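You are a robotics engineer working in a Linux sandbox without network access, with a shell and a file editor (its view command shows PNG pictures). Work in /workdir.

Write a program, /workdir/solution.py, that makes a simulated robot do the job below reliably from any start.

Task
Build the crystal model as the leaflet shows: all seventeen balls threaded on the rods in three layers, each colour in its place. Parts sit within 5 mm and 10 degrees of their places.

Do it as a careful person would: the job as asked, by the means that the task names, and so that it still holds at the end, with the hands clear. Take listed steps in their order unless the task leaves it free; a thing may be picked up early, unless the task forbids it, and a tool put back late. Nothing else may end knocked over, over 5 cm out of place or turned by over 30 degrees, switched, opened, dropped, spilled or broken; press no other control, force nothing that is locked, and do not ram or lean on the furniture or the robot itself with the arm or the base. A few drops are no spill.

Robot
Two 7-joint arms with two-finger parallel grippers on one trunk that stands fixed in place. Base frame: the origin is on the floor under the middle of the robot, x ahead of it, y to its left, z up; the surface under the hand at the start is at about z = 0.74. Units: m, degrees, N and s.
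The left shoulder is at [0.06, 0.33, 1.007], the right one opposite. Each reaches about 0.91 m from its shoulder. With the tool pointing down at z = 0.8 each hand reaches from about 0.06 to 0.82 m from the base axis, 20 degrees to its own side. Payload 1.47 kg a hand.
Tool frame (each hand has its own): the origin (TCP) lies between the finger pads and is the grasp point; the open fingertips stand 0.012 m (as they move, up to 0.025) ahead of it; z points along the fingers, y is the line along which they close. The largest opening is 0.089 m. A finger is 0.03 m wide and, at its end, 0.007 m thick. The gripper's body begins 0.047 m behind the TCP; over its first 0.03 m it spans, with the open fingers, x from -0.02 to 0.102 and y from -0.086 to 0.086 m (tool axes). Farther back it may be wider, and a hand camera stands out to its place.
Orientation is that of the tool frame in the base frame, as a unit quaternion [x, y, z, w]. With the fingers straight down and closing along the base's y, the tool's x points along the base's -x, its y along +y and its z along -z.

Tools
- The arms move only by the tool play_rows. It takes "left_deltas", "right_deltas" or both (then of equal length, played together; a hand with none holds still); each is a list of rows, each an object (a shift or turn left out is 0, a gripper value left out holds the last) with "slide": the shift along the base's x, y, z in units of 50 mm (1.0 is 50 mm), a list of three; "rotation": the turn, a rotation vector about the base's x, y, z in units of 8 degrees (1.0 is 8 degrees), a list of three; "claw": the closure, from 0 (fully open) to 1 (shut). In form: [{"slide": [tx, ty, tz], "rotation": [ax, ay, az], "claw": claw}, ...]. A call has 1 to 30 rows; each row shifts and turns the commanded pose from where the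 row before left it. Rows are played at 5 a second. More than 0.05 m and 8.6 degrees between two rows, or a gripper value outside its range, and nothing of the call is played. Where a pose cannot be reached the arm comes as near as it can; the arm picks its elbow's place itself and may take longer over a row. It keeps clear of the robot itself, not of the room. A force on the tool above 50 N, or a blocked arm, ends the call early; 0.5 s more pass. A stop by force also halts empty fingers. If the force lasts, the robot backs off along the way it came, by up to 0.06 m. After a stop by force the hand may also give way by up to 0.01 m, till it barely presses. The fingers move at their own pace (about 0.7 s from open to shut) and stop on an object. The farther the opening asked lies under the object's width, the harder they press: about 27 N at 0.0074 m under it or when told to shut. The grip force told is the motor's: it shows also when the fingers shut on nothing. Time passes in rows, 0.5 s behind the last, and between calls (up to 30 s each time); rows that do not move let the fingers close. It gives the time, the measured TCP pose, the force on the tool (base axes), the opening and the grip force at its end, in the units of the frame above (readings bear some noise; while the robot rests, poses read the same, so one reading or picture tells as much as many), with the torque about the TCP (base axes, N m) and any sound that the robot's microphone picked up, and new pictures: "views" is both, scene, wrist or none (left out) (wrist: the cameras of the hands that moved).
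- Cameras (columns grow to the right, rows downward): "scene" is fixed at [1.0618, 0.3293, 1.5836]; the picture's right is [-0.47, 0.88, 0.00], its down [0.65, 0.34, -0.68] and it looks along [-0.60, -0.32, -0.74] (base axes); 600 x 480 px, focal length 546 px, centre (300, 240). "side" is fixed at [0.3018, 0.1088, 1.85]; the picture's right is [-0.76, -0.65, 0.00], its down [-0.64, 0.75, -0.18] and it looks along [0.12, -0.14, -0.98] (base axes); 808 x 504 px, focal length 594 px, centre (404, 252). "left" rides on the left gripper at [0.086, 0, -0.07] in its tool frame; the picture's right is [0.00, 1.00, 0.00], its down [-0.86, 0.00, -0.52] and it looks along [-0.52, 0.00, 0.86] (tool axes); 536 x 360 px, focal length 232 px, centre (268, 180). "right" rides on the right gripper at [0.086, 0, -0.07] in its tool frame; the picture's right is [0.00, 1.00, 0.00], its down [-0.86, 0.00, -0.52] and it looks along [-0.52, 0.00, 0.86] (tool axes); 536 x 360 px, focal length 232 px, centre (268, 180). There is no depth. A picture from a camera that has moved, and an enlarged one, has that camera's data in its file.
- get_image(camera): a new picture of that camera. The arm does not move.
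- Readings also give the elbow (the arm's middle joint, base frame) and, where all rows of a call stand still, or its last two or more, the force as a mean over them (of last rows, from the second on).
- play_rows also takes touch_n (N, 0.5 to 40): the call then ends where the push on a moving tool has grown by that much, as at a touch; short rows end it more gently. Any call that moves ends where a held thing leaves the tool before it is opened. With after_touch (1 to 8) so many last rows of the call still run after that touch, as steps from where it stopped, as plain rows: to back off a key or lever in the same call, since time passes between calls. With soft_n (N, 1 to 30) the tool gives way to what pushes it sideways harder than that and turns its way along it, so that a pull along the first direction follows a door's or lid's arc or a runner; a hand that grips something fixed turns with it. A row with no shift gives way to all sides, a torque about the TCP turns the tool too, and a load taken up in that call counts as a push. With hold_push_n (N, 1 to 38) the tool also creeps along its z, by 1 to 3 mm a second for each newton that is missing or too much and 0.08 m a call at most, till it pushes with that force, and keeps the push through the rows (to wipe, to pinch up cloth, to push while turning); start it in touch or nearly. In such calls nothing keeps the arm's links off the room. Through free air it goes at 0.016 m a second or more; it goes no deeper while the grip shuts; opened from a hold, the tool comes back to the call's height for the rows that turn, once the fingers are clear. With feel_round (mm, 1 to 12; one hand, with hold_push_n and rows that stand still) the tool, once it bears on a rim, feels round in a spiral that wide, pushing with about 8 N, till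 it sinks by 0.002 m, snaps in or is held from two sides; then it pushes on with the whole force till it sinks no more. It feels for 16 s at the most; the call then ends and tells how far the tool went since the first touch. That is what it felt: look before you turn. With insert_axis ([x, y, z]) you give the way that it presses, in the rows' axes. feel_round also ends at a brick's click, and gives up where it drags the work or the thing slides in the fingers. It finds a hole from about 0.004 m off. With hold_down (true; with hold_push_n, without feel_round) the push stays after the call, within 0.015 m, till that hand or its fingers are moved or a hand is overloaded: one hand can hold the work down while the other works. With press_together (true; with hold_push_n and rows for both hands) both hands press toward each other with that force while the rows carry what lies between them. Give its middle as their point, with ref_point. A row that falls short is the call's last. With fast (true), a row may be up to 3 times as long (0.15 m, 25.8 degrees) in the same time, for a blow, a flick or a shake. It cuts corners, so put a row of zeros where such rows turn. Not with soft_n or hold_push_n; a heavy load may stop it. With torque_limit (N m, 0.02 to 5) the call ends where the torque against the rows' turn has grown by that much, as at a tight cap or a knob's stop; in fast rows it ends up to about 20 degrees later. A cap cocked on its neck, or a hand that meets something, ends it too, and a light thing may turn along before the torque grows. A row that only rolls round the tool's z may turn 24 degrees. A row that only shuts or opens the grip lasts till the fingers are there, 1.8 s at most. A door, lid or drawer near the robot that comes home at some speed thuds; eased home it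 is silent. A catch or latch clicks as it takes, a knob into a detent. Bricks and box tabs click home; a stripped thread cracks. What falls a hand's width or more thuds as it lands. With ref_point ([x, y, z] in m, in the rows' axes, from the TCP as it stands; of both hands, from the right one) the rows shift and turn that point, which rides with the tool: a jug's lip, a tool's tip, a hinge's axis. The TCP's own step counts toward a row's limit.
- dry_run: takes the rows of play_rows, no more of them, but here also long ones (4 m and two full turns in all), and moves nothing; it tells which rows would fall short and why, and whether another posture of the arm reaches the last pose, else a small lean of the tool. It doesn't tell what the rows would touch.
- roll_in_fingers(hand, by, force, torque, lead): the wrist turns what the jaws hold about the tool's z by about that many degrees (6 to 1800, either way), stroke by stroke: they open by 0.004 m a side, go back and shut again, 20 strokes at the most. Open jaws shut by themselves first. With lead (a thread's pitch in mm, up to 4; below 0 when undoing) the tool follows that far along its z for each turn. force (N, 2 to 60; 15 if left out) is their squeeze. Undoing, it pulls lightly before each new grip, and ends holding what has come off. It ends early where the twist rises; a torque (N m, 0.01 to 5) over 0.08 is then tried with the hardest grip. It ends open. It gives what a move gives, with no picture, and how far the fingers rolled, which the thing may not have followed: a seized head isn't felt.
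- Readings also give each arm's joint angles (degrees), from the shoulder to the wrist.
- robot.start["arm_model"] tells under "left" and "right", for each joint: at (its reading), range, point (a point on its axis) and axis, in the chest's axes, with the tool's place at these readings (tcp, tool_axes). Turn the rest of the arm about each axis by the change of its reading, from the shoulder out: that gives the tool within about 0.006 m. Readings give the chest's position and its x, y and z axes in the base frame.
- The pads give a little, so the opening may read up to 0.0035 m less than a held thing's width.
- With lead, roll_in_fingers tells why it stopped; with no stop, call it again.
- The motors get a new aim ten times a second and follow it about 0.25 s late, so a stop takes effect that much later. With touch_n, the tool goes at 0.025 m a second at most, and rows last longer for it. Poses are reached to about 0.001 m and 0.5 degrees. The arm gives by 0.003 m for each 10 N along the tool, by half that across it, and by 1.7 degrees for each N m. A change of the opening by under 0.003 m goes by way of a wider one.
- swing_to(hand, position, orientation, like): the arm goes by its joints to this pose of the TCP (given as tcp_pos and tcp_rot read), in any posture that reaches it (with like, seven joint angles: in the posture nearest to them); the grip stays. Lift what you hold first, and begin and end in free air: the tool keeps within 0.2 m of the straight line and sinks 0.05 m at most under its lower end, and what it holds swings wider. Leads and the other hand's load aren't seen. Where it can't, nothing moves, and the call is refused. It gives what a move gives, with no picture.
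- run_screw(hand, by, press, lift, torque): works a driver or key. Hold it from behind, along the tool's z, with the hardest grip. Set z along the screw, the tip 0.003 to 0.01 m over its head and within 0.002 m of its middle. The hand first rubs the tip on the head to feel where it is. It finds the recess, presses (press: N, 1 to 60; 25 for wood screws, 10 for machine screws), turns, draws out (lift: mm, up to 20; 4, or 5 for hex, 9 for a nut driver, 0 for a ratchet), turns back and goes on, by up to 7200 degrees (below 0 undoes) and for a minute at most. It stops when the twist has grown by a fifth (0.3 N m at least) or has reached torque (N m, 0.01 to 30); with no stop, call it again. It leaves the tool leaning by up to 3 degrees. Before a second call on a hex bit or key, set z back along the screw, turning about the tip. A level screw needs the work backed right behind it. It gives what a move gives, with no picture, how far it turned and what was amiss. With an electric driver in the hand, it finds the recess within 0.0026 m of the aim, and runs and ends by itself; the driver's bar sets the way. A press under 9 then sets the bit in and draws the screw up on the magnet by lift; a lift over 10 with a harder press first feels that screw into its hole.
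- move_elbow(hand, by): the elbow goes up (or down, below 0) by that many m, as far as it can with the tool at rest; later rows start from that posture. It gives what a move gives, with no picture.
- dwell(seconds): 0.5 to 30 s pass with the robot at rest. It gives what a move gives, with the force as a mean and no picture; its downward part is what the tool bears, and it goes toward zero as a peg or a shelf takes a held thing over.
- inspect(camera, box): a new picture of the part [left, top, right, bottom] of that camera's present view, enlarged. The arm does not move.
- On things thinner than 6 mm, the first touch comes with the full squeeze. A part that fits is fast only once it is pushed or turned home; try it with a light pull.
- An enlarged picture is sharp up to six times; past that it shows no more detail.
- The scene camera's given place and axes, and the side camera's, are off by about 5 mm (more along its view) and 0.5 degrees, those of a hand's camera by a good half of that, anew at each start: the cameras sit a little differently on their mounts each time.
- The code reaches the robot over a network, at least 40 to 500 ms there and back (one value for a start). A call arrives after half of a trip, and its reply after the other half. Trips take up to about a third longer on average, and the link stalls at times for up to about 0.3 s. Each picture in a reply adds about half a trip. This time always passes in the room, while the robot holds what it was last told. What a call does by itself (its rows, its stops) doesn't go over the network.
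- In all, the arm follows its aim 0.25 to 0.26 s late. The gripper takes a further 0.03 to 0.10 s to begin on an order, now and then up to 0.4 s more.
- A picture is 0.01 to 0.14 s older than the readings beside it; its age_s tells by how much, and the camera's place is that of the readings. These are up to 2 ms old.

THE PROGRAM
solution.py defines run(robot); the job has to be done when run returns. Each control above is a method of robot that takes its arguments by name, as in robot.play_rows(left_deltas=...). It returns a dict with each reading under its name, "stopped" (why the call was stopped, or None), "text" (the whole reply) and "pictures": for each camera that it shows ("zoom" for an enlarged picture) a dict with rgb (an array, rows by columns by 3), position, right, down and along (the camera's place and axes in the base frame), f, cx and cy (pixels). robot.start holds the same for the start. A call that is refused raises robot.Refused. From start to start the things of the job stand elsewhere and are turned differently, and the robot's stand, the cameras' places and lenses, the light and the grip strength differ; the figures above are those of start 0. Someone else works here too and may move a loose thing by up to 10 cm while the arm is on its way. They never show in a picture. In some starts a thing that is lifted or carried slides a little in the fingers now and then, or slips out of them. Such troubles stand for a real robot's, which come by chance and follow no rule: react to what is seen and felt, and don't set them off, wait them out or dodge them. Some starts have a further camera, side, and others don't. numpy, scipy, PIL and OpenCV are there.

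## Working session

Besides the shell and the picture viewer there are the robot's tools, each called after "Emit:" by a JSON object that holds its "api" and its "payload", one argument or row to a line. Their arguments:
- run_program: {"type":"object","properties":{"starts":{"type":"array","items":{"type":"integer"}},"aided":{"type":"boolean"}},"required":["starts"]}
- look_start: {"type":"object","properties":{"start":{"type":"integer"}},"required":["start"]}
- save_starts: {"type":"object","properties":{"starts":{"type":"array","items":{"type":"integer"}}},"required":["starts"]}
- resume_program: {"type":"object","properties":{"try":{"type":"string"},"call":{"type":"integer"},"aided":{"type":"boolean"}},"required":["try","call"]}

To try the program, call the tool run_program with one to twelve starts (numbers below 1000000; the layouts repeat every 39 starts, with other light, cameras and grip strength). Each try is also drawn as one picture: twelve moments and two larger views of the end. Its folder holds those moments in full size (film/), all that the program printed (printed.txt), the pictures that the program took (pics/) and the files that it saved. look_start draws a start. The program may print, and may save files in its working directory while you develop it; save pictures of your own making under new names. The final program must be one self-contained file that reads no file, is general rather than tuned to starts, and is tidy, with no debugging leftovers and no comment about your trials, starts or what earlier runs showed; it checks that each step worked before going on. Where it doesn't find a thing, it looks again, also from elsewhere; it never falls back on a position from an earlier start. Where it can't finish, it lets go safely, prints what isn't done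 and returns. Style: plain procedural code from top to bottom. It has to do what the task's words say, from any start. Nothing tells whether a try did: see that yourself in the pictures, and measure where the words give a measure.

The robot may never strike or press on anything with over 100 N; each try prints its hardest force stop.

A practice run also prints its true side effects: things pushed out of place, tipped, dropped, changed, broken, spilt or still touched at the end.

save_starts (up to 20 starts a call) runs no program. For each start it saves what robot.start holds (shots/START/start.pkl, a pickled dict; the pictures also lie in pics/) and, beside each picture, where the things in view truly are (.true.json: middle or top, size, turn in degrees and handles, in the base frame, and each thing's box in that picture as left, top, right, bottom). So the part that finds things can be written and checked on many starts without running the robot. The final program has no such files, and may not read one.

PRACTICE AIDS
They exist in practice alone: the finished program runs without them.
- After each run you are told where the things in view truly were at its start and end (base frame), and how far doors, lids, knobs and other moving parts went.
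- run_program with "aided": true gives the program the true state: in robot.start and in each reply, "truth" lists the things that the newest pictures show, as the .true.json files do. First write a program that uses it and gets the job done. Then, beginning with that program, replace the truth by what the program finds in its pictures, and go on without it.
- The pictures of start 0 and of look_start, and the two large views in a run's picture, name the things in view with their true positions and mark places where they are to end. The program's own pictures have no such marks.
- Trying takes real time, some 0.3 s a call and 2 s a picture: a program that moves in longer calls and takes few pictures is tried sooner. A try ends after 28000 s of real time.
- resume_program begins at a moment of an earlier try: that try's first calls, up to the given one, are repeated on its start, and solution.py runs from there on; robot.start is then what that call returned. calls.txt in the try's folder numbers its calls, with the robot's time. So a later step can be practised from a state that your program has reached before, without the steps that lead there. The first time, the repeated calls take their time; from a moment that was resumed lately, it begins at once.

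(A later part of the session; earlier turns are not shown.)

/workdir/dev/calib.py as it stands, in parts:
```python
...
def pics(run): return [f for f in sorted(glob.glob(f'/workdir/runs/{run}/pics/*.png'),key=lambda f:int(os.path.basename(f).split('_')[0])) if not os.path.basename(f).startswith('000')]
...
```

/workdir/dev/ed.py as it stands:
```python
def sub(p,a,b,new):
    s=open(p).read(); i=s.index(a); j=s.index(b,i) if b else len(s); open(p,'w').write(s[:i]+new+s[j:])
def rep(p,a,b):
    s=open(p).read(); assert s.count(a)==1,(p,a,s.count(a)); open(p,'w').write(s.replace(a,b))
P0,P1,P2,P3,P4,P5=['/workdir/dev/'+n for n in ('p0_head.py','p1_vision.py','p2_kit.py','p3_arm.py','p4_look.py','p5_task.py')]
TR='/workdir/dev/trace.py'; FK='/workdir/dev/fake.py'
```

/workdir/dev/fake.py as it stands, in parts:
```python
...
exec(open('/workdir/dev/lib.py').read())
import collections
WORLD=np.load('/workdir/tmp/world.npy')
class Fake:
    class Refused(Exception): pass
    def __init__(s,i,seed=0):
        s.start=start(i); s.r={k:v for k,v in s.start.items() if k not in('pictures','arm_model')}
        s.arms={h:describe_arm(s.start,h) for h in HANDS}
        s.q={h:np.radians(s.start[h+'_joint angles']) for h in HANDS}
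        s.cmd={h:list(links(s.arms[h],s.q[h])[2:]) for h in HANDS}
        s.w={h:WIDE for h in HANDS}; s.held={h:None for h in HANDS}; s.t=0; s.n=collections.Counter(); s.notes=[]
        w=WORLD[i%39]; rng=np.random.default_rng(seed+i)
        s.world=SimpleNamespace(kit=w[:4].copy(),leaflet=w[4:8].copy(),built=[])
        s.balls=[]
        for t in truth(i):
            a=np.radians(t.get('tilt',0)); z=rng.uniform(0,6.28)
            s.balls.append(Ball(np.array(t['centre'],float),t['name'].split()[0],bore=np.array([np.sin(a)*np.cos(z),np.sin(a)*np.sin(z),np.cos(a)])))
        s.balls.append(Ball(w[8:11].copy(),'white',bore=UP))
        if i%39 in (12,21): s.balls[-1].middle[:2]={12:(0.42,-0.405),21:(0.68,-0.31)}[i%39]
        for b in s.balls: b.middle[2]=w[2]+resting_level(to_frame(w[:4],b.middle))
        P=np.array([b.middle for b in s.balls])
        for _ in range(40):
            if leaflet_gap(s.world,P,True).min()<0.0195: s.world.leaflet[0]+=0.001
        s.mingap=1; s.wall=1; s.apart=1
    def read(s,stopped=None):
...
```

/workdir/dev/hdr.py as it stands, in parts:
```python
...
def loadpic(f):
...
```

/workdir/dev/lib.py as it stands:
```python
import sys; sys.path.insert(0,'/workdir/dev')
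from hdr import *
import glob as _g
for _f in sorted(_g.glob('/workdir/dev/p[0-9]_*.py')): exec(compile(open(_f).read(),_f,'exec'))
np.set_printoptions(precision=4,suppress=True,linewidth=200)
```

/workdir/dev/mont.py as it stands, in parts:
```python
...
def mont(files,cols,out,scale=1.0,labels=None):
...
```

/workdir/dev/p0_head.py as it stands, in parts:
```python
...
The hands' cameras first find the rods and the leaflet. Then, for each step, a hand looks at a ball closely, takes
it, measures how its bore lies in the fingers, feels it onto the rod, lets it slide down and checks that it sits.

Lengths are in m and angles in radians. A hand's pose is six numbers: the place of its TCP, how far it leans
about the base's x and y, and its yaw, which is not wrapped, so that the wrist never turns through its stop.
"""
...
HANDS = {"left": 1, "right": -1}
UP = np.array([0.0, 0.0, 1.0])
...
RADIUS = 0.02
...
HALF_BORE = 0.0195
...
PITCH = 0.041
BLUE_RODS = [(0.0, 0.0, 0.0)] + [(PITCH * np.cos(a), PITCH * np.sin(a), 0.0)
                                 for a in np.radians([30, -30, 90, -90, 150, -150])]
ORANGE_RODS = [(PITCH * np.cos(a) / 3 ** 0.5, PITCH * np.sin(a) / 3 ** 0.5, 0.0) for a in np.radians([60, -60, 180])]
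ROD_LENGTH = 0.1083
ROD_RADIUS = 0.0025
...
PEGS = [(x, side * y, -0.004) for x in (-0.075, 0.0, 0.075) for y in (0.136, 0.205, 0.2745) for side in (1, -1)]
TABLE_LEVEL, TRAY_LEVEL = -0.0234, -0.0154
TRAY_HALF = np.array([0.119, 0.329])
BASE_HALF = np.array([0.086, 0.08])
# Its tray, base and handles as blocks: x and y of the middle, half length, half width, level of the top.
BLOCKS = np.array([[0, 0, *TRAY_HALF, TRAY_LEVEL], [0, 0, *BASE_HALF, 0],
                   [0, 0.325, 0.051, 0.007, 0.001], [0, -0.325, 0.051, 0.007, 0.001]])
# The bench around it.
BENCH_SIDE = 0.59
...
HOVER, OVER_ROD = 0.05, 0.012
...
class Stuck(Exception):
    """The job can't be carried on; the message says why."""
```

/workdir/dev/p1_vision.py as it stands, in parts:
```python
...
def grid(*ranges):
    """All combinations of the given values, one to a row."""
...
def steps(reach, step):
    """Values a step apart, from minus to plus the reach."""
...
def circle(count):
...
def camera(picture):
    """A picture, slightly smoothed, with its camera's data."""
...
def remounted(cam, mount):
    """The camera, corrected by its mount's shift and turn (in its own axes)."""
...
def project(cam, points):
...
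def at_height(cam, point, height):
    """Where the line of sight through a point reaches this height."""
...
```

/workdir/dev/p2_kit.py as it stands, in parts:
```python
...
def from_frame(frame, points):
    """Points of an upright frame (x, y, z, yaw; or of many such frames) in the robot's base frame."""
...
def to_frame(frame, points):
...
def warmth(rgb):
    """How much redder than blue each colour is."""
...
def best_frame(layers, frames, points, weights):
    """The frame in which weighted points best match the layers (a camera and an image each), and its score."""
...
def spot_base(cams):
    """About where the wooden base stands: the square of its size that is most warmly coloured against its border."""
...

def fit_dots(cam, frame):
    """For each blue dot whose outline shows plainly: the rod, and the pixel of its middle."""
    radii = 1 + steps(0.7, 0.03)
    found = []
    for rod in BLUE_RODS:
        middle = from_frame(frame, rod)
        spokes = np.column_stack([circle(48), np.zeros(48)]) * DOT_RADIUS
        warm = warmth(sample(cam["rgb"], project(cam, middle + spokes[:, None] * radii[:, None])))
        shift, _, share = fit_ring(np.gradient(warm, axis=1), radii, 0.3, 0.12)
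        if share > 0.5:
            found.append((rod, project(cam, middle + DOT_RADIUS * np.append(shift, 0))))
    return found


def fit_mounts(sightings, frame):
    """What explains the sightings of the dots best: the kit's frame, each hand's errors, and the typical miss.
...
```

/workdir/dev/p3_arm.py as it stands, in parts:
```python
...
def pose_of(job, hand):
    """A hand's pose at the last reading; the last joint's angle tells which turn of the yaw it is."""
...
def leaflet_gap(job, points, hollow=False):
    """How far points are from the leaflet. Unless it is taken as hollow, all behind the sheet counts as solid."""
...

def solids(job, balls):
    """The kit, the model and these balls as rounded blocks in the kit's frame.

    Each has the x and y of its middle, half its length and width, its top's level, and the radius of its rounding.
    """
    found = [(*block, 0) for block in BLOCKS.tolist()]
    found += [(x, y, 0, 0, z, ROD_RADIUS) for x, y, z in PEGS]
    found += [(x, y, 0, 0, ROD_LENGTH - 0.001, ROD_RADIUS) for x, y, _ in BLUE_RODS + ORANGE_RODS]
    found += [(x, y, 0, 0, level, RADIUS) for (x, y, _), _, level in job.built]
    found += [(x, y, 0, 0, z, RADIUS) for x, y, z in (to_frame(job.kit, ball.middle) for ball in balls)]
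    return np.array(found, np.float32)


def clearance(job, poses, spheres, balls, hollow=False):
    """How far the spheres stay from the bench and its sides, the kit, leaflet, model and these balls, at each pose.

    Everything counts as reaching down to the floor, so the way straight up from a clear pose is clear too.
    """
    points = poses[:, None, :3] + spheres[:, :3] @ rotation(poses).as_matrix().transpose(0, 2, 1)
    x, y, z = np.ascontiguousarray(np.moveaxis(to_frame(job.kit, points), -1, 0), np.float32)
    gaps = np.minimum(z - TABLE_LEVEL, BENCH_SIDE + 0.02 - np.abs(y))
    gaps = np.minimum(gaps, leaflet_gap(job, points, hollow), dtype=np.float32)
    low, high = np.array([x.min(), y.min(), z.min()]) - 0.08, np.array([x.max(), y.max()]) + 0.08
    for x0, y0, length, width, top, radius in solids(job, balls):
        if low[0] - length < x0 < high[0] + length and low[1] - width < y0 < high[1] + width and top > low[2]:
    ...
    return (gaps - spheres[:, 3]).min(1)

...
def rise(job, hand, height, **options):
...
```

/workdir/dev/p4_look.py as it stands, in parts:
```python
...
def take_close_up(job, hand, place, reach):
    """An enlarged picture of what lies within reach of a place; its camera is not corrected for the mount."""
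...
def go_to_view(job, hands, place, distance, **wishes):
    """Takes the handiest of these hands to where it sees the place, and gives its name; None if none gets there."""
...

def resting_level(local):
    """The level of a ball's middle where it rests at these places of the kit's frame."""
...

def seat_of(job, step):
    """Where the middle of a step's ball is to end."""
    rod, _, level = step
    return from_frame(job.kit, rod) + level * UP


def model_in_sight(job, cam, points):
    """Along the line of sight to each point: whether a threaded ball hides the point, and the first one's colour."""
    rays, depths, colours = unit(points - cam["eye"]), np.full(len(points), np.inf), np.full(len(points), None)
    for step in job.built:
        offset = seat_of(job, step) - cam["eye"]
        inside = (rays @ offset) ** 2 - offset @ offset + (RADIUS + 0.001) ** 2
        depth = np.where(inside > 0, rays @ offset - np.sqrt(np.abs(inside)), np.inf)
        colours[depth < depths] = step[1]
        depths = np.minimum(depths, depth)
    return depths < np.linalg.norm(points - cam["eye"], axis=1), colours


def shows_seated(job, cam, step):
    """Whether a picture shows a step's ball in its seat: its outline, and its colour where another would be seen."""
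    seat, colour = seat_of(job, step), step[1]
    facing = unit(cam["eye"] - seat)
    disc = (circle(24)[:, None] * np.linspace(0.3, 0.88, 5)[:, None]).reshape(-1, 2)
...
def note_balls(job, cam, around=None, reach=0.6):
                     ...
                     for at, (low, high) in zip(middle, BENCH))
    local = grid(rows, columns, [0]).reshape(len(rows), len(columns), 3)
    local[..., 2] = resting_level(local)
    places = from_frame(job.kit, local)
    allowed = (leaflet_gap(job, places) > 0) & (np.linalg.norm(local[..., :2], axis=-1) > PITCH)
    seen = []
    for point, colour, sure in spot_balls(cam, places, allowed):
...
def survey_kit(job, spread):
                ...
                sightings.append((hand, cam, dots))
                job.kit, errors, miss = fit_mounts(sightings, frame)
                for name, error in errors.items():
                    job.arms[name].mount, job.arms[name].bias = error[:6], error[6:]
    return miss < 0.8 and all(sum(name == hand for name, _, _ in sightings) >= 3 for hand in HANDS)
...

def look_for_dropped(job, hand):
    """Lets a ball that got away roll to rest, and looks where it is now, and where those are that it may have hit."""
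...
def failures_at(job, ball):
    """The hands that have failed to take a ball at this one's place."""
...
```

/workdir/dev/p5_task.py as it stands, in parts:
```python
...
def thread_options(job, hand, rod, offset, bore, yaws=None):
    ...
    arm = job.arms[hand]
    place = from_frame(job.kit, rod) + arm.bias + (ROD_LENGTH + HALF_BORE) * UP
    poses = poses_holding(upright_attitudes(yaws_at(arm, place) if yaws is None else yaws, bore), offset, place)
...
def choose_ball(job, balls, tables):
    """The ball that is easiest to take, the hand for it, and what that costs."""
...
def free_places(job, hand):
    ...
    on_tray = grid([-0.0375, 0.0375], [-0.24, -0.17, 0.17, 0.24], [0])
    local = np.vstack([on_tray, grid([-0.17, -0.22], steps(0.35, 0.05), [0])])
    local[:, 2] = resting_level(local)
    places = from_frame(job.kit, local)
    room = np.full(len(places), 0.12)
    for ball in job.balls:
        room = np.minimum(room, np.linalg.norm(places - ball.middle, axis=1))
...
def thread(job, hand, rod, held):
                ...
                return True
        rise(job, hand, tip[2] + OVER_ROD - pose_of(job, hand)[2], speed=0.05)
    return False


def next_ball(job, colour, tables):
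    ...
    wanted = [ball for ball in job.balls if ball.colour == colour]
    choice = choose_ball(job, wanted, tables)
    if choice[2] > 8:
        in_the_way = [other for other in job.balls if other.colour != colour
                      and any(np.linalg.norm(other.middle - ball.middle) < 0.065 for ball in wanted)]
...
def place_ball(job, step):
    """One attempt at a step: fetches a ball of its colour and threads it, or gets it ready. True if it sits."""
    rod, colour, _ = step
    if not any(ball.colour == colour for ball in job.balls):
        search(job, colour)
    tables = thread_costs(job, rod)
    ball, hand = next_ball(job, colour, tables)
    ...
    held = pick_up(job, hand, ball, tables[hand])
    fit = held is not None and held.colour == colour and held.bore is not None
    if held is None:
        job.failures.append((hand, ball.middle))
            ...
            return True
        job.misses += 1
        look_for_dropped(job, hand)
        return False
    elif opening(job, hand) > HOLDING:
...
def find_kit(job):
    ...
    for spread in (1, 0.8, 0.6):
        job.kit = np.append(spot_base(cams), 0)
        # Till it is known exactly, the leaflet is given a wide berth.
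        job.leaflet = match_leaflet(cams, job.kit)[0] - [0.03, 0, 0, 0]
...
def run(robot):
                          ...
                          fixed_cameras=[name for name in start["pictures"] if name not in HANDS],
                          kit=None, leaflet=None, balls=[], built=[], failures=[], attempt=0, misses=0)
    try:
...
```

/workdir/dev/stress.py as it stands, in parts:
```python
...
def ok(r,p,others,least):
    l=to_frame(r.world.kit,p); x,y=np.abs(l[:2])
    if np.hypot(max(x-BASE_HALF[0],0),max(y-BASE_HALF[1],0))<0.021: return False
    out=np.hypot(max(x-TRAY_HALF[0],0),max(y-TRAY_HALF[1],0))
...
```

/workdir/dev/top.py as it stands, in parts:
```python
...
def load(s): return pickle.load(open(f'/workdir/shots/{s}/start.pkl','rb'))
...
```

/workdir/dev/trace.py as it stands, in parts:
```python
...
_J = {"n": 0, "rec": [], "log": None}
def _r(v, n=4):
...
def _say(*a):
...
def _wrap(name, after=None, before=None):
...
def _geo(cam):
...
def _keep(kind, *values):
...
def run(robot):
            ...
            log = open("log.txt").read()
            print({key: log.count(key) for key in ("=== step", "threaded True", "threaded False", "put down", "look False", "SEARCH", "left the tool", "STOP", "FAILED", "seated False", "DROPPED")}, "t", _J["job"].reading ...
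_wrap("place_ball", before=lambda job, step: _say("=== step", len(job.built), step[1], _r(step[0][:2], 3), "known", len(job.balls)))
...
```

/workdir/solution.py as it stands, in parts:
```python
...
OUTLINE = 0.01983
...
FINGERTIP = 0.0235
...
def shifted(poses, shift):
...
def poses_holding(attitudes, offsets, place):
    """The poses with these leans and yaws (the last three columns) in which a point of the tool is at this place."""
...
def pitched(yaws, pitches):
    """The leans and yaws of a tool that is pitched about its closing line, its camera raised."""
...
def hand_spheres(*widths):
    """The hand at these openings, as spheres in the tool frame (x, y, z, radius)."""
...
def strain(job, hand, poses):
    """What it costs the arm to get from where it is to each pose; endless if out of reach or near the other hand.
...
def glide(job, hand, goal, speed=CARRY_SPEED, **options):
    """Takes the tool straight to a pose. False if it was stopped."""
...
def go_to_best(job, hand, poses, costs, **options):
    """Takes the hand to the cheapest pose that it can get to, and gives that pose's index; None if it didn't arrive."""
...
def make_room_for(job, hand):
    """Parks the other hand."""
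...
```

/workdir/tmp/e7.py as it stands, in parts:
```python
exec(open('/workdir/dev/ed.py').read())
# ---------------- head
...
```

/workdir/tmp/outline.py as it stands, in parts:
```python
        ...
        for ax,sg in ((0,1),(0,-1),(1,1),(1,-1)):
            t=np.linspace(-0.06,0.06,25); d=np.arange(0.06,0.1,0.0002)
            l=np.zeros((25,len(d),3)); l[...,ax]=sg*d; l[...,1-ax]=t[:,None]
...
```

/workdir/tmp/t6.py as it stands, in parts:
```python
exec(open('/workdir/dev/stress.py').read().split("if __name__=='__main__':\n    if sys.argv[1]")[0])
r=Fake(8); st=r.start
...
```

```bash
cd /workdir && sed -i 's/d=np.arange(0.06,0.1,0.0002)/d=np.arange(0.083 if (ax,sg)==(0,-1) else 0.06,0.1,0.0002)/' tmp/outline.py && python3 tmp/outline.py && python3 - <<'EOF'
exec(open('dev/ed.py').read())
rep(P0,'''BASE_HALF = np.array([0.086, 0.08])
# Its tray, base and handles as blocks: x and y of the middle, half length, half width, level of the top.
BLOCKS = np.array([[0, 0, *TRAY_HALF, TRAY_LEVEL], [0, 0, *BASE_HALF, 0],
                   [0, 0.325, 0.051, 0.007, 0.001], [0, -0.325, 0.051, 0.007, 0.001]])
''','''BASE_MIDDLE, BASE_HALF = np.array([-0.0077, 0, 0]), np.array([0.0789, 0.0774])
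# Its tray and handles as blocks: x and y of the middle, half length, half width, level of the top.
BLOCKS = [(0, 0, *TRAY_HALF, TRAY_LEVEL), (0, 0.325, 0.051, 0.007, 0.001), (0, -0.325, 0.051, 0.007, 0.001)]
''')
rep(P0,'''it, measures how its bore lies in the fingers, feels it onto the rod, lets it slide down and checks that it sits.

''','''it, measures how its bore lies in the fingers, feels it onto the rod, lets it slide down and checks that it sits.
The wooden base with the rods stands loose on its tray, so it has a frame of its own beside that of the whole kit.

''')
rep(P2,'''def fit_dots(cam, frame):''','''def match_outline(cam, frame):
    """The wooden base's frame near a guess, from its outline as seen from above, and how well it matches (up to 1)."""
    warm = warmth(cam["rgb"])
    layers = [(cam, (warm - np.median(warm)).clip(0, 0.5) / 0.5)]
    square = circle(96) / np.abs(circle(96)).max(1, keepdims=True)
    weights = np.repeat([1, -1], len(square)) / len(square)
    for reach, turn, step, gap in ((0.108, 0.6, 0.006, 0.006), (0.008, 0.08, 0.001, 0.002), (0.001, 0.01, 2e-4, 0.001)):
        rims = np.vstack([square * (BASE_HALF - gap), square * (BASE_HALF + gap)])
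        frames = frame + grid(steps(reach, step), steps(reach, step), [0], steps(turn, 10 * step))
        frame, score = best_frame(layers, frames, BASE_MIDDLE + rims @ np.eye(2, 3), weights)
    return frame, score


def fit_dots(cam, frame):''')
sub(P3,'''def solids(job, balls):''','''def clearance(''','''def seat_of(job, step):
    """Where the middle of a step's ball is to end."""
    rod, _, level = step
    return from_frame(job.base, rod) + level * UP


def solids(job, balls):
    """The kit, the model and these balls as rounded blocks in the kit's frame.

    Each has the x and y of its middle, half its length and width, its top's level, and the radius of its rounding.
    """
    base, *rods = to_frame(job.kit, from_frame(job.base, [BASE_MIDDLE, *BLUE_RODS, *ORANGE_RODS]))
    half = BASE_HALF * (1 + abs(np.sin(job.base[3] - job.kit[3]))) + 0.002
    middles = [seat_of(job, step) for step in job.built] + [ball.middle for ball in balls]
    found = [(*block, 0) for block in (*BLOCKS, (*base[:2], *half, 0))]
    found += [(x, y, 0, 0, z, ROD_RADIUS) for x, y, z in PEGS]
    found += [(x, y, 0, 0, ROD_LENGTH - 0.001, ROD_RADIUS) for x, y, _ in rods]
    found += [(x, y, 0, 0, z, RADIUS) for x, y, z in to_frame(job.kit, np.reshape(middles, (-1, 3)))]
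    return np.array(found, np.float32)


''')
sub(P4,'''def resting_level(local):''','''def model_in_sight(''','''def on_base(job, places):
    return (np.abs(to_frame(job.base, places) - BASE_MIDDLE)[..., :2] < BASE_HALF + 0.003).all(-1)


def at_rest(job, places):
    """The middles of balls that rest under or over these places: on the wooden base, the tray or the table."""
    on_tray = (np.abs(to_frame(job.kit, places))[..., :2] < TRAY_HALF + 0.006).all(-1)
    levels = np.select([on_base(job, places), on_tray], [0, TRAY_LEVEL], TABLE_LEVEL)
    return places * [1, 1, 0] + (job.kit[2] + levels + HALF_BORE)[..., None] * UP


def resting_place(job, cam, point):
    """Where a ball rests that is seen in the direction of this point."""
    for level in (0, TRAY_LEVEL, TABLE_LEVEL):
        place = at_height(cam, point, job.kit[2] + level + HALF_BORE)
        if at_rest(job, place)[2] > place[2] - 0.001:
            break
    return place


''')
rep(P4,'''    local = grid(rows, columns, [0]).reshape(len(rows), len(columns), 3)
    local[..., 2] = resting_level(local)
    places = from_frame(job.kit, local)
    allowed = (leaflet_gap(job, places) > 0) & (np.linalg.norm(local[..., :2], axis=-1) > PITCH)
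''','''    places = at_rest(job, from_frame(job.kit, grid(rows, columns, [0]).reshape(len(rows), len(columns), 3)))
    allowed = (leaflet_gap(job, places) > 0) & (np.linalg.norm(places[..., :2] - job.base[:2], axis=-1) > PITCH)
''')
rep(P4,'''                job.kit, errors, miss = fit_mounts(sightings, frame)
''','''                job.kit, errors, miss = fit_mounts(sightings, frame)
                job.base = job.kit
''')
rep(P4,'''def look_for_dropped(job, hand):''','''def follow_base(job):
    """Finds the wooden base anew from above, since it may have slid."""
    for turn in (None, 0.0, 1.2, -1.2):
        hand = go_to_view(job, HANDS, job.base[:3], 0.33, turn=turn, steepness=0.96)
        if hand is None:
            continue
        arm = job.arms[hand]
        frame, score = match_outline(remounted(take_close_up(job, hand, job.base[:3], 0.19), arm.mount), job.base)
        if score > 0.2:
            job.base, before = frame - np.append(arm.bias * [1, 1, 0], 0), job.base
            if np.linalg.norm((job.base - before)[:2]) < 0.01:
                job.base_in_doubt = False
                return
    raise Stuck("the base with the rods was not found again")


def look_for_dropped(job, hand):''')
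rep(P5,'''    place = from_frame(job.kit, rod) + arm.bias''','''    place = from_frame(job.base, rod) + arm.bias''')
rep(P5,'''    local = np.vstack([on_tray, grid([-0.17, -0.22], steps(0.35, 0.05), [0])])
    local[:, 2] = resting_level(local)
    places = from_frame(job.kit, local)
    room = np.full(len(places), 0.12)
''','''    places = at_rest(job, from_frame(job.kit, np.vstack([on_tray, grid([-0.17, -0.22], steps(0.35, 0.05), [0])])))
    room = np.where(on_base(job, places), 0, 0.12)
''')
rep(P5,'''        rise(job, hand, tip[2] + OVER_ROD - pose_of(job, hand)[2], speed=0.05)
    return False
''','''        rise(job, hand, tip[2] + OVER_ROD - pose_of(job, hand)[2], speed=0.05)
        job.base_in_doubt |= any(shift)
    return False
''')
rep(P5,'''    choice = choose_ball(job, wanted, tables)
    if choice[2] > 8:
''','''    # A ball that has strayed onto the base comes first, before the model grows into the way.
    strays = [ball for ball in wanted if on_base(job, ball.middle) and not failures_at(job, ball)]
    choice = choose_ball(job, strays, tables)
    if choice[0] is not None:
        return choice[:2]
    choice = choose_ball(job, wanted, tables)
    if choice[2] > 8:
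''')
rep(P5,'''    rod, colour, _ = step
    if not any(''','''    rod, colour, _ = step
    if job.base_in_doubt:
        follow_base(job)
    if not any(''')
rep(P5,'''    fit = held is not None and held.colour == colour and held.bore is not None
''','''    job.base_in_doubt = on_base(job, ball.middle)
    fit = held is not None and held.colour == colour and held.bore is not None and not job.base_in_doubt
''')
rep(P5,'''        job.misses += 1
''','''        job.misses += 1
        job.base_in_doubt = True
''')
rep(P5,'''        job.kit = np.append(spot_base(cams), 0)
''','''        job.kit = job.base = np.append(spot_base(cams), 0)
''')
rep(P5,'''                          kit=None, leaflet=None, balls=[], built=[], failures=[], attempt=0, misses=0)''','''                          kit=None, base=None, base_in_doubt=False, leaflet=None,
                          balls=[], built=[], failures=[], attempt=0, misses=0)''')
EOF
grep -n "resting_level\|BLOCKS\|BASE_HALF" dev/p[0-9]_*.py | cut -c1-150
```

```text
[71.2 87.  77.6 77.2] [[71.   86.42 77.2  76.8 ]
 [72.   87.8  77.8  78.2 ]] [41 52 42 60]
dev/p0_head.py:41:BASE_MIDDLE, BASE_HALF = np.array([-0.0077, 0, 0]), np.array([0.0789, 0.0774])
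dev/p0_head.py:43:BLOCKS = [(0, 0, *TRAY_HALF, TRAY_LEVEL), (0, 0.325, 0.051, 0.007, 0.001), (0, -0.325, 0.051, 0.007, 0.001)]
dev/p2_kit.py:76:        rims = np.vstack([square * (BASE_HALF - gap), square * (BASE_HALF + gap)])
dev/p3_arm.py:194:    half = BASE_HALF * (1 + abs(np.sin(job.base[3] - job.kit[3]))) + 0.002
dev/p3_arm.py:196:    found = [(*block, 0) for block in (*BLOCKS, (*base[:2], *half, 0))]
dev/p4_look.py:57:    return (np.abs(to_frame(job.base, places) - BASE_MIDDLE)[..., :2] < BASE_HALF + 0.003).all(-1)
```

```bash
cd /workdir && python3 - <<'EOF'
exec(open('dev/ed.py').read())
rep(P0,"np.array([-0.0077, 0, 0]), np.array([0.0789, 0.0774])","np.array([-0.0079, 0, 0]), np.array([0.0791, 0.0774])")
sub(P4,'def follow_base(job):','def look_for_dropped(','''def follow_base(job):
    """Finds the wooden base anew from above, since it may have slid; if it has slid far, looks once more."""
    job.base_in_doubt = False
    for turn in (None, 0.0, 1.2, -1.2):
        hand = go_to_view(job, HANDS, job.base[:3], 0.33, turn=turn, steepness=0.96)
        if hand is None:
            continue
        arm = job.arms[hand]
        frame, score = match_outline(remounted(take_close_up(job, hand, job.base[:3], 0.19), arm.mount), job.base)
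        if score > 0.2:
            job.base, before = frame - np.append(arm.bias * [1, 1, 0], 0), job.base
            if np.linalg.norm(job.base[:2] - before[:2]) < 0.01:
                return


''')
s=open(TR).read()
s+='''_wrap("match_outline", lambda o, cam, frame: (_keep("outline", _geo(cam), frame, o), _say("  OUTLINE", _r((o[0] - _J["job"].kit)[:2] * 1000, 1), _r(np.degrees(o[0][3] - _J["job"].kit[3]), 2), round(float(o[1]), 2), "eye", _r(to_frame(frame, cam["eye"]), 2))))
'''
s=s.replace('"seated False", "DROPPED")','"seated False", "DROPPED", "OUTLINE")')
open(TR,'w').write(s)
# the offline stand-in
s=open(FK).read()
s=s.replace("import collections\n","""import collections
def resting_level(local):
    j=SimpleNamespace(kit=np.zeros(4),base=np.zeros(4)); return at_rest(j,local)[...,2]
def follow_base(job): job.base_in_doubt=False
""").replace("s.world=SimpleNamespace(kit=w[:4].copy(),","s.world=SimpleNamespace(kit=w[:4].copy(),base=w[:4].copy(),")
open(FK,'w').write(s)
s=open('dev/stress.py').read().replace("max(x-BASE_HALF[0],0)","max(abs(l[0]-BASE_MIDDLE[0])-BASE_HALF[0],0)"); open('dev/stress.py','w').write(s)
EOF
cat > dev/push.py <<'EOF'


# ---------------------------------------------------------------- practice only: measures the base, and pushes it twice
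_place_ball, _seen = place_ball, set()
def _push(job, by, along):
    side = 1 if job.kit[1] < 0 else -1
    hand = "left" if job.kit[1] > -0.05 else "right"
    make_room_for(job, hand)
    for side in (1, -1):
        begin = from_frame(job.base, [along, side * (0.0774 + 0.026), -0.009])
        yaws = np.array([np.pi - side * np.pi / 2 * 1.0, np.pi + side * np.pi / 2 * 1.0])
        poses = poses_holding(pitched(yaws, np.array([0.0, 0.0])), np.array([0, 0, FINGERTIP]), begin)
        poses[:, 3] = -side * 0.45
        poses = poses_holding(poses, np.array([0, 0, FINGERTIP]), begin)
        costs = np.where(clearance(job, poses, hand_spheres(0.001), job.balls) > 0.001, strain(job, hand, shifted(poses, 0.1 * UP)), np.inf)
        best = go_to_best(job, hand, shifted(poses, 0.1 * UP), costs, width=0.001)
        if best is not None:
            glide(job, hand, poses[best], 0.025, touch_n=5)
            glide(job, hand, shifted(poses[best], [0, -side * (0.012 + by), 0]), 0.02, touch_n=15)
            glide(job, hand, poses[best]); rise(job, hand, 0.14)
            _say("PUSHED", side, by)
            return
    _say("PUSH not possible")
def place_ball(job, step):
    k = len(job.built)
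    if k not in _seen:
        _seen.add(k)
        if k == 4: _push(job, 0.008, -0.03)
        if k == 12: _push(job, 0.03, -0.02)
        keep = job.base, job.base_in_doubt
        _say("measure only", k)
        follow_base(job)
        job.base, job.base_in_doubt = keep
    return _place_ball(job, step)
EOF
cat dev/fakes.sh; timeout 500 python3 dev/fake.py 2 25 | cut -c1-200; cat dev/p[0-9]_*.py dev/trace.py dev/noside.py dev/push.py > solution.py && python3 -c "import ast; ast.parse(open('solution.py').read())" && wc -l solution.py
```

```text
#!/bin/bash
cd /workdir; A=(); B=(); k=0
for s in "$@"; do if (( k++ % 2 )); then B+=($s); else A+=($s); fi; done
python3 dev/fake.py ${A[@]} > tmp/f0.txt 2>&1 & python3 dev/fake.py ${B[@]} > tmp/f1.txt 2>&1; wait; cat tmp/f0.txt tmp/f1.txt | sort -n
All 17 balls were seen in their places.
2 built 17 t 581 cpu 16 grips 19 looks 20 sw 6 d8 4 gap -0.0023 wall 0.060 apart 0.25 [70. 55.] short 0
All 17 balls were seen in their places.
25 built 17 t 541 cpu 15 grips 17 looks 17 sw 15 d8 1 gap 0.0012 wall 0.117 apart 0.24 [66. 65.] short 0
1533 solution.py
```

Emit:
{"api": "run_program", "payload": {
  "starts": [319009,490493,698793]
}}

```text
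start 319009: the program ran to its end; ended at 538 s after 390 calls; force stops 0; side effects: none; picture: runs/019_start319009/film.png
truly, at the start (base frame, m): blue ball middle [0.503, -0.161, 0.767], turned -172.0 degrees; blue ball middle [0.417, 0.079, 0.759], turned -139.0 degrees; blue ball middle [0.646, -0.154, 0.767], turned -150.0 degrees; blue ball middle [0.721, 0.13, 0.759], turned -83.0 degrees; blue ball middle [0.477, 0.297, 0.767], turned 28.0 degrees; blue ball middle [0.648, -0.228, 0.767], turned 108.0 degrees; blue ball middle [0.72, 0.513, 0.76], turned -3.0 degrees; orange ball middle [0.673, -0.373, 0.759], turned 101.0 degrees; orange ball middle [0.603, 0.276, 0.767], turned -52.0 degrees; orange ball middle [0.805, 0.313, 0.759], turned 65.0 degrees; blue ball middle [0.468, -0.278, 0.767], turned 126.0 degrees; blue ball middle [0.366, -0.125, 0.759], turned -43.0 degrees; blue ball middle [0.67, -0.296, 0.767], turned -62.0 degrees; blue ball middle [0.422, 0.217, 0.759], turned -117.0 degrees; blue ball middle [0.754, -0.055, 0.76], turned 123.0 degrees; blue ball middle [0.691, 0.023, 0.767], turned -172.0 degrees
truly, at the end (base frame, m): blue ball middle [0.545, 0.041, 0.783], turned -169.0 degrees; blue ball middle [0.615, 0.041, 0.783], turned -110.0 degrees; blue ball middle [0.616, 0.0, 0.783], turned -147.0 degrees; blue ball middle [0.58, 0.061, 0.783], turned -79.0 degrees; blue ball middle [0.58, 0.02, 0.846], turned 32.0 degrees; blue ball middle [0.544, 0.0, 0.783], turned -166.0 degrees; blue ball middle [0.616, 0.041, 0.846], turned 13.0 degrees; orange ball middle [0.591, 0.041, 0.815], turned 101.0 degrees; orange ball middle [0.592, 0.0, 0.815], turned -68.0 degrees; orange ball middle [0.556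, 0.02, 0.815], turned 37.0 degrees; blue ball middle [0.616, 0.0, 0.846], turned 80.0 degrees; blue ball middle [0.58, -0.021, 0.846], turned 76.0 degrees; blue ball middle [0.58, 0.061, 0.846], turned -117.0 degrees; blue ball middle [0.58, -0.021, 0.783], turned -57.0 degrees; blue ball middle [0.544, 0.041, 0.846], turned 124.0 degrees; blue ball middle [0.58, 0.02, 0.783], turned -172.0 degrees
cameras ['scene', 'right', 'left', 'side']
All 17 balls were seen in their places.
{'=== step': 17, 'threaded True': 17, 'threaded False': 0, 'put down': 0, 'look False': 0, 'SEARCH': 0, 'left the tool': 0, 'STOP': 1, 'FAILED': 4, 'seated False': 0, 'DROPPED': 0, 'OUTLINE': 17} t 538.0

start 490493: the program ran to its end; ended at 690 s after 488 calls; force stops 0; side effects: none; picture: runs/019_start490493/film.png
truly, at the start (base frame, m): blue ball middle [0.725, -0.199, 0.76], turned 71.0 degrees; blue ball middle [0.398, 0.271, 0.759], turned 84.0 degrees; blue ball middle [0.442, 0.051, 0.759], turned 33.0 degrees; blue ball middle [0.407, 0.371, 0.759], turned -108.0 degrees; blue ball middle [0.483, 0.251, 0.767], turned -107.0 degrees; blue ball middle [0.491, -0.287, 0.767], turned 96.0 degrees; blue ball middle [0.699, 0.131, 0.767], turned 51.0 degrees; orange ball middle [0.336, -0.158, 0.759], turned -18.0 degrees; orange ball middle [0.69, 0.291, 0.767], turned -23.0 degrees; orange ball middle [0.532, 0.378, 0.759], turned 79.0 degrees; blue ball middle [0.605, -0.18, 0.767], turned 73.0 degrees; blue ball middle [0.687, 0.058, 0.767], turned 98.0 degrees; blue ball middle [0.64, -0.275, 0.767], turned -152.0 degrees; blue ball middle [0.335, 0.149, 0.759], turned -15.0 degrees; blue ball middle [0.686, -0.014, 0.767], turned -86.0 degrees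; blue ball middle [0.618, 0.224, 0.767], turned -61.0 degrees
truly, at the end (base frame, m): blue ball middle [0.544, 0.041, 0.846], turned 9.0 degrees; blue ball middle [0.58, 0.061, 0.846], turned 60.0 degrees; blue ball middle [0.616, -0.001, 0.783], turned 33.0 degrees; blue ball middle [0.58, -0.021, 0.846], turned -174.0 degrees; blue ball middle [0.545, -0.001, 0.783], turned -115.0 degrees; blue ball middle [0.58, 0.02, 0.846], turned 112.0 degrees; blue ball middle [0.58, 0.061, 0.783], turned -23.0 degrees; orange ball middle [0.556, 0.02, 0.815], turned -8.0 degrees; orange ball middle [0.592, 0.041, 0.815], turned -18.0 degrees; orange ball middle [0.592, -0.001, 0.815], turned 74.0 degrees; blue ball middle [0.545, 0.041, 0.783], turned 79.0 degrees; blue ball middle [0.616, 0.041, 0.783], turned 103.0 degrees; blue ball middle [0.616, 0.0, 0.846], turned 165.0 degrees; blue ball middle [0.616, 0.04, 0.846], turned 32.0 degrees; blue ball middle [0.58, 0.02, 0.783], turned -75.0 degrees; white ball middle [0.545, -0.001, 0.847], turned -144.0 degrees
cameras ['scene', 'right', 'left', 'side']
All 17 balls were seen in their places.
{'=== step': 20, 'threaded True': 17, 'threaded False': 2, 'put down': 2, 'look False': 1, 'SEARCH': 1, 'left the tool': 0, 'STOP': 16, 'FAILED': 6, 'seated False': 0, 'DROPPED': 0, 'OUTLINE': 19} t 690.2

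start 698793: the program ran to its end; ended at 577 s after 384 calls; force stops 0; side effects: none; picture: runs/019_start698793/film.png
truly, at the start (base frame, m): blue ball middle [0.526, -0.053, 0.767], turned -23.0 degrees; blue ball middle [0.429, 0.216, 0.759], turned 20.0 degrees; blue ball middle [0.655, -0.065, 0.767], turned -90.0 degrees; blue ball middle [0.687, 0.232, 0.767], turned -127.0 degrees; blue ball middle [0.778, 0.341, 0.759], turned -180.0 degrees; blue ball middle [0.461, -0.234, 0.767], turned 125.0 degrees; blue ball middle [0.43, 0.06, 0.759], turned -88.0 degrees; orange ball middle [0.643, -0.117, 0.767], turned 2.0 degrees; orange ball middle [0.651, 0.381, 0.767], turned 98.0 degrees; orange ball middle [0.387, 0.293, 0.759], turned 96.0 degrees; blue ball middle [0.408, -0.111, 0.759], turned -140.0 degrees; blue ball middle [0.696, -0.228, 0.767], turned -38.0 degrees; blue ball middle [0.742, 0.004, 0.759], turned 48.0 degrees; blue ball middle [0.563, 0.252, 0.767], turned 149.0 degrees; blue ball middle [0.376, -0.015, 0.759], turned -120.0 degrees; blue ball middle [0.562, 0.481, 0.759], turned -62.0 degrees
truly, at the end (base frame, m): blue ball middle [0.58, 0.07, 0.783], turned -21.0 degrees; blue ball middle [0.544, 0.049, 0.783], turned 79.0 degrees; blue ball middle [0.616, 0.05, 0.783], turned -49.0 degrees; blue ball middle [0.544, 0.091, 0.783], turned -99.0 degrees; blue ball middle [0.616, 0.091, 0.846], turned 172.0 degrees; blue ball middle [0.544, 0.091, 0.846], turned 167.0 degrees; blue ball middle [0.615, 0.09, 0.783], turned -80.0 degrees; orange ball middle [0.592, 0.091, 0.815], turned -30.0 degrees; orange ball middle [0.556, 0.07, 0.815], turned 101.0 degrees; orange ball middle [0.592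, 0.05, 0.815], turned 91.0 degrees; blue ball middle [0.58, 0.029, 0.846], turned -76.0 degrees; blue ball middle [0.58, 0.111, 0.846], turned -32.0 degrees; blue ball middle [0.58, 0.029, 0.783], turned 93.0 degrees; blue ball middle [0.58, 0.111, 0.783], turned 68.0 degrees; blue ball middle [0.58, 0.07, 0.846], turned -128.0 degrees; blue ball middle [0.616, 0.05, 0.846], turned -34.0 degrees
cameras ['scene', 'right', 'left', 'side']
All 17 balls were seen in their places.
{'=== step': 18, 'threaded True': 17, 'threaded False': 1, 'put down': 1, 'look False': 0, 'SEARCH': 0, 'left the tool': 0, 'STOP': 1, 'FAILED': 5, 'seated False': 0, 'DROPPED': 0, 'OUTLINE': 17} t 577.1
```

```bash
cd /workdir && grep -h "PUSH" runs/019_*/log.txt; for s in 319009 490493 698793; do echo $s; grep "OUTLINE" runs/019_start$s/log.txt | sed 's/.*OUTLINE//; s/eye.*//' | tr -d '\n'; echo; done; grep -E "=== step|STOP|threaded|measure|OUTLINE" runs/019_start490493/log.txt | awk '/=== step/{st=$0; next} /threaded True/{if(p)print; p=0; next} /measure/{getline; next} {if(st){print st; st=""}; print; p=1}' | sed -e 's/stopped in row//; s/(left hand)://; s/(right hand)://' | cut -c1-165
```

```text
 168.4 p38 PUSH not possible
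 401.7 p89 PUSH not possible
 158.0 p38 PUSH not possible
 448.2 p100 PUSH not possible
 176.2 p40 PUSH not possible
 427.1 p93 PUSH not possible
319009
 [0.8, -0.8] -0.11 0.31  [1.0, -0.8] -0.11 0.3  [0.8, -0.4] -0.0 0.31  [0.6, -1.2] -0.0 0.31  [1.0, -0.8] -0.11 0.31  [0.8, 1.2] -0.11 0.35  [0.6, -2.0] 0.11 0.32  [0.4, -0.6] -0.11 0.35  [0.6, -0.6] -0.11 0.36  [1.2, -0.8] -0.11 0.31  [0.6, -1.0] -0.0 0.3  [0.4, -1.0] -0.11 0.3  [-0.4, -1.4] -0.0 0.29  [0.8, -0.8] -0.0 0.33  [0.6, -1.8] -0.0 0.31  [0.6, -0.2] -0.11 0.31  [1.0, -1.6] -0.34 0.25 
490493
 [1.0, -2.0] -0.0 0.31  [1.0, -1.8] -0.0 0.32  [0.0, -1.6] 0.11 0.32  [0.4, -1.8] -0.0 0.32  [-0.2, -2.4] 0.11 0.33  [-0.8, -2.0] 0.23 0.33  [-0.8, -2.0] 0.23 0.33  [-1.2, -2.0] -0.0 0.33  [0.2, -2.8] -0.11 0.31  [-0.2, -2.4] 0.11 0.31  [1.2, -1.6] -0.0 0.33  [1.4, -1.4] 0.11 0.33  [0.9, -0.1] -0.34 0.33  [0.5, -1.7] -0.0 0.31  [1.3, -0.7] -0.0 0.33  [0.1, -2.3] -0.11 0.29  [-1.5, -2.7] -0.11 0.26  [-1.5, -2.5] -0.0 0.25  [0.2, -1.8] -0.11 0.27 
698793
 [1.6, -2.0] -0.11 0.3  [1.8, -1.0] -0.0 0.3  [1.8, -1.6] -0.11 0.31  [1.6, -2.0] -0.0 0.31  [1.0, -1.8] -0.23 0.32  [0.6, -1.8] 0.11 0.34  [0.6, -2.0] -0.11 0.33  [0.8, -0.2] -0.0 0.34  [1.0, -2.0] -0.0 0.32  [1.0, -1.8] -0.23 0.32  [1.2, -1.4] -0.11 0.32  [1.0, -1.2] -0.23 0.3  [1.4, -1.8] -0.23 0.3  [1.4, -1.0] -0.34 0.3  [0.0, -1.4] -0.11 0.27  [-0.2, 0.4] -0.34 0.31  [-1.2, 0.8] -0.11 0.29 
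 190.6 p45 === step 5 blue [-0.036, 0.02] known 11
 217.1 p51     STOP left  6  TOUCH at [0.5467, 0.0433, 0.9038, -30.0, 13.0, 69.0] aim [0.546, 0.0433, 0.8964, -30.0, 13.0, 69.0] F [-2.2, -0.6, 0.0] w 0.0397
 219.5 p51 threaded True [0.0, -0.4, -0.1] [-0.2, -0.3, 0.4]
 304.1 p71 === step 9 orange [-0.024, 0.0] known 7
 334.0 p77     STOP right  6  TOUCH at [0.5576, 0.0197, 0.9038, -1.0, 1.0, 135.0] aim [0.5577, 0.0205, 0.8973, -1.0, 1.0, 135.0] F [-0.3, 0.3, 0.3] w 0.0392
 339.2 p78     STOP right  7  TOUCH at [0.5582, 0.0208, 0.9052, -2.0, 0.0, 135.0] aim [0.5576, 0.0206, 0.8972, -2.0, 0.0, 135.0] F [0.1, -0.3, -0.3] w 0.0392
 345.3 p79     STOP right  7  TOUCH at [0.558, 0.0208, 0.9045, -1.0, 1.0, 135.0] aim [0.5591, 0.0206, 0.8972, -2.0, 0.0, 135.0] F [-1.3, 0.1, -0.4] w 0.0392
 353.2 p80 threaded True [-0.2, 0.3, 0.0] [0.1, 0.3, -0.4]
 355.3 p82 === step 10 blue [0.0, 0.0] known 9
 358.2 p83   OUTLINE [1.4, -1.4] 0.11 0.33 eye [0.05, -0.04, 0.33]
 372.3 p86 threaded False [-0.2, 0.3, 0.0] [0.1, 0.3, -0.4]
 382.8 p86     STOP right  11  TOUCH at [0.4092, 0.0194, 0.7726, -3.0, -20.0, 155.0] aim [0.4083, 0.0197, 0.7687, -3.0, -20.0, 155.0] F [-0.2, 0.5, 1.3] w 0.0393
 385.1 p86 === step 10 blue [0.0, 0.0] known 9
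 408.0 p92     STOP right  7  TOUCH at [0.5824, 0.0207, 0.9036, -1.0, -0.0, 213.0] aim [0.5831, 0.0198, 0.8973, -1.0, -0.0, 214.0] F [-1.6, 0.8, 1.8] w 0.0398
 417.6 p93 threaded True [-0.4, -0.2, -0.0] [-0.3, 0.6, -0.4]
 515.6 p113 === step 14 blue [0.0, -0.041] known 6
 539.1 p117     STOP left  7  TOUCH at [0.5816, -0.0225, 0.8998, -0.0, 0.0, 66.0] aim [0.5821, -0.0221, 0.8923, -1.0, -0.0, 66.0] F [0.4, 0.9, -0.9] w 0.0393
 547.3 p118     STOP left  7  TOUCH at [0.5812, -0.0211, 0.8984, -1.0, 0.0, 66.0] aim [0.5822, -0.022, 0.8923, -1.0, 0.0, 66.0] F [-0.3, 0.8, 0.8] w 0.0393
 555.9 p119     STOP left  6  TOUCH at [0.5849, -0.0218, 0.901, -1.0, 0.0, 66.0] aim [0.5837, -0.022, 0.8923, -1.0, 0.0, 66.0] F [-0.8, 0.5, 0.7] w 0.0393
 564.6 p120     STOP left  6  TOUCH at [0.5804, -0.0219, 0.8991, -1.0, 0.0, 66.0] aim [0.5809, -0.0212, 0.8924, -1.0, 0.0, 66.0] F [0.2, 0.2, 0.6] w 0.0388
 569.6 p121     STOP left  6  TOUCH at [0.5841, -0.0235, 0.9008, -2.0, 0.0, 66.0] aim [0.5826, -0.0234, 0.8924, -2.0, 0.0, 66.0] F [0.3, 0.0, -0.4] w 0.0388
 574.9 p122     STOP left  7  TOUCH at [0.5819, -0.02, 0.8989, -1.0, -0.0, 66.0] aim [0.5826, -0.0205, 0.8924, -2.0, 0.0, 66.0] F [-1.2, 0.2, -0.2] w 0.0388
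 580.7 p123     STOP left  6  TOUCH at [0.5808, -0.0229, 0.9004, -2.0, -1.0, 66.0] aim [0.5808, -0.0229, 0.8924, -2.0, -1.0, 66.0] F [-0.8, 1.1, 0.0] w 0.0388
 587.5 p124     STOP left  6  TOUCH at [0.5843, -0.0218, 0.9007, -1.0, -0.0, 66.0] aim [0.5849, -0.0221, 0.8923, -1.0, -0.0, 66.0] F [0.4, -0.6, 0.0] w 0.0388
 598.1 p125 threaded True [0.2, 0.4, -0.1] [-0.7, 0.4, 0.4]
 600.2 p127 === step 15 blue [-0.036, 0.02] known 5
 603.2 p128   OUTLINE [-1.5, -2.5] -0.0 0.25 eye [-0.02, -0.06, 0.33]
 616.5 p131 threaded False [0.2, 0.4, -0.1] [-0.7, 0.4, 0.4]
 624.9 p131     STOP left  10  TOUCH at [0.4034, 0.0177, 0.7715, 8.0, -18.0, 189.0] aim [0.404, 0.018, 0.7676, 8.0, -18.0, 189.0] F [-0.7, -0.1, 0.5] w 0.0389
 627.2 p131 === step 15 blue [-0.036, 0.02] known 5
 646.3 p135     STOP left  6  TOUCH at [0.5415, 0.037, 0.9013, 0.0, -2.0, 129.0] aim [0.5428, 0.038, 0.8925, 0.0, -2.0, 129.0] F [0.6, 0.0, 0.1] w 0.0395
 654.0 p136 threaded True [-0.1, -0.3, -0.1] [-0.4, 1.0, 0.4]
```

```bash
cd /workdir && cat > dev/outset.py <<'EOF'
exec(open('/workdir/dev/calib.py').read().split("if __name__")[0])
def outset(pattern='019_*'):
    D=[]
    for f in sorted(glob.glob(f'/workdir/runs/{pattern}/rec.pkl')):
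        run=f.split('/')[-2]; rec=pickle.load(open(f,'rb')); P=pics(run)
        kit,err,_=[r for r in rec if r[0]=='mounts'][-1][3]
        for r in rec:
            if r[0]=='outline':
                cam={**camera(loadpic(P[r[1]-1])),**r[2]}; D.append((P[r[1]-1],cam,kit))
    return D
EOF
cat > tmp/o1.py <<'EOF'
exec(open('/workdir/dev/outset.py').read())
D=outset(); ims=[]
for f,cam,kit in [D[i] for i in (4,16,25,34,38,52)]:
    im=cv2.imread(f); c=project(cam,kit[:3]).astype(int)
    im=cv2.resize(im,None,fx=2,fy=2,interpolation=cv2.INTER_CUBIC)
    for p in project(cam,from_frame(kit,[BASE_MIDDLE+[a*BASE_HALF[0],b*BASE_HALF[1],0] for a in (1,-1) for b in (1,-1)])): cv2.circle(im,tuple(np.rint(2*p+0.5).astype(int).tolist()),2,(0,255,0),-1)
    ims.append(im[max(2*c[1]-190,0):2*c[1]+190,2*c[0]-200:2*c[0]+200])
mont(ims,3,'/workdir/tmp/m.png')
EOF
python3 tmp/o1.py
```

```text
(no output)
```

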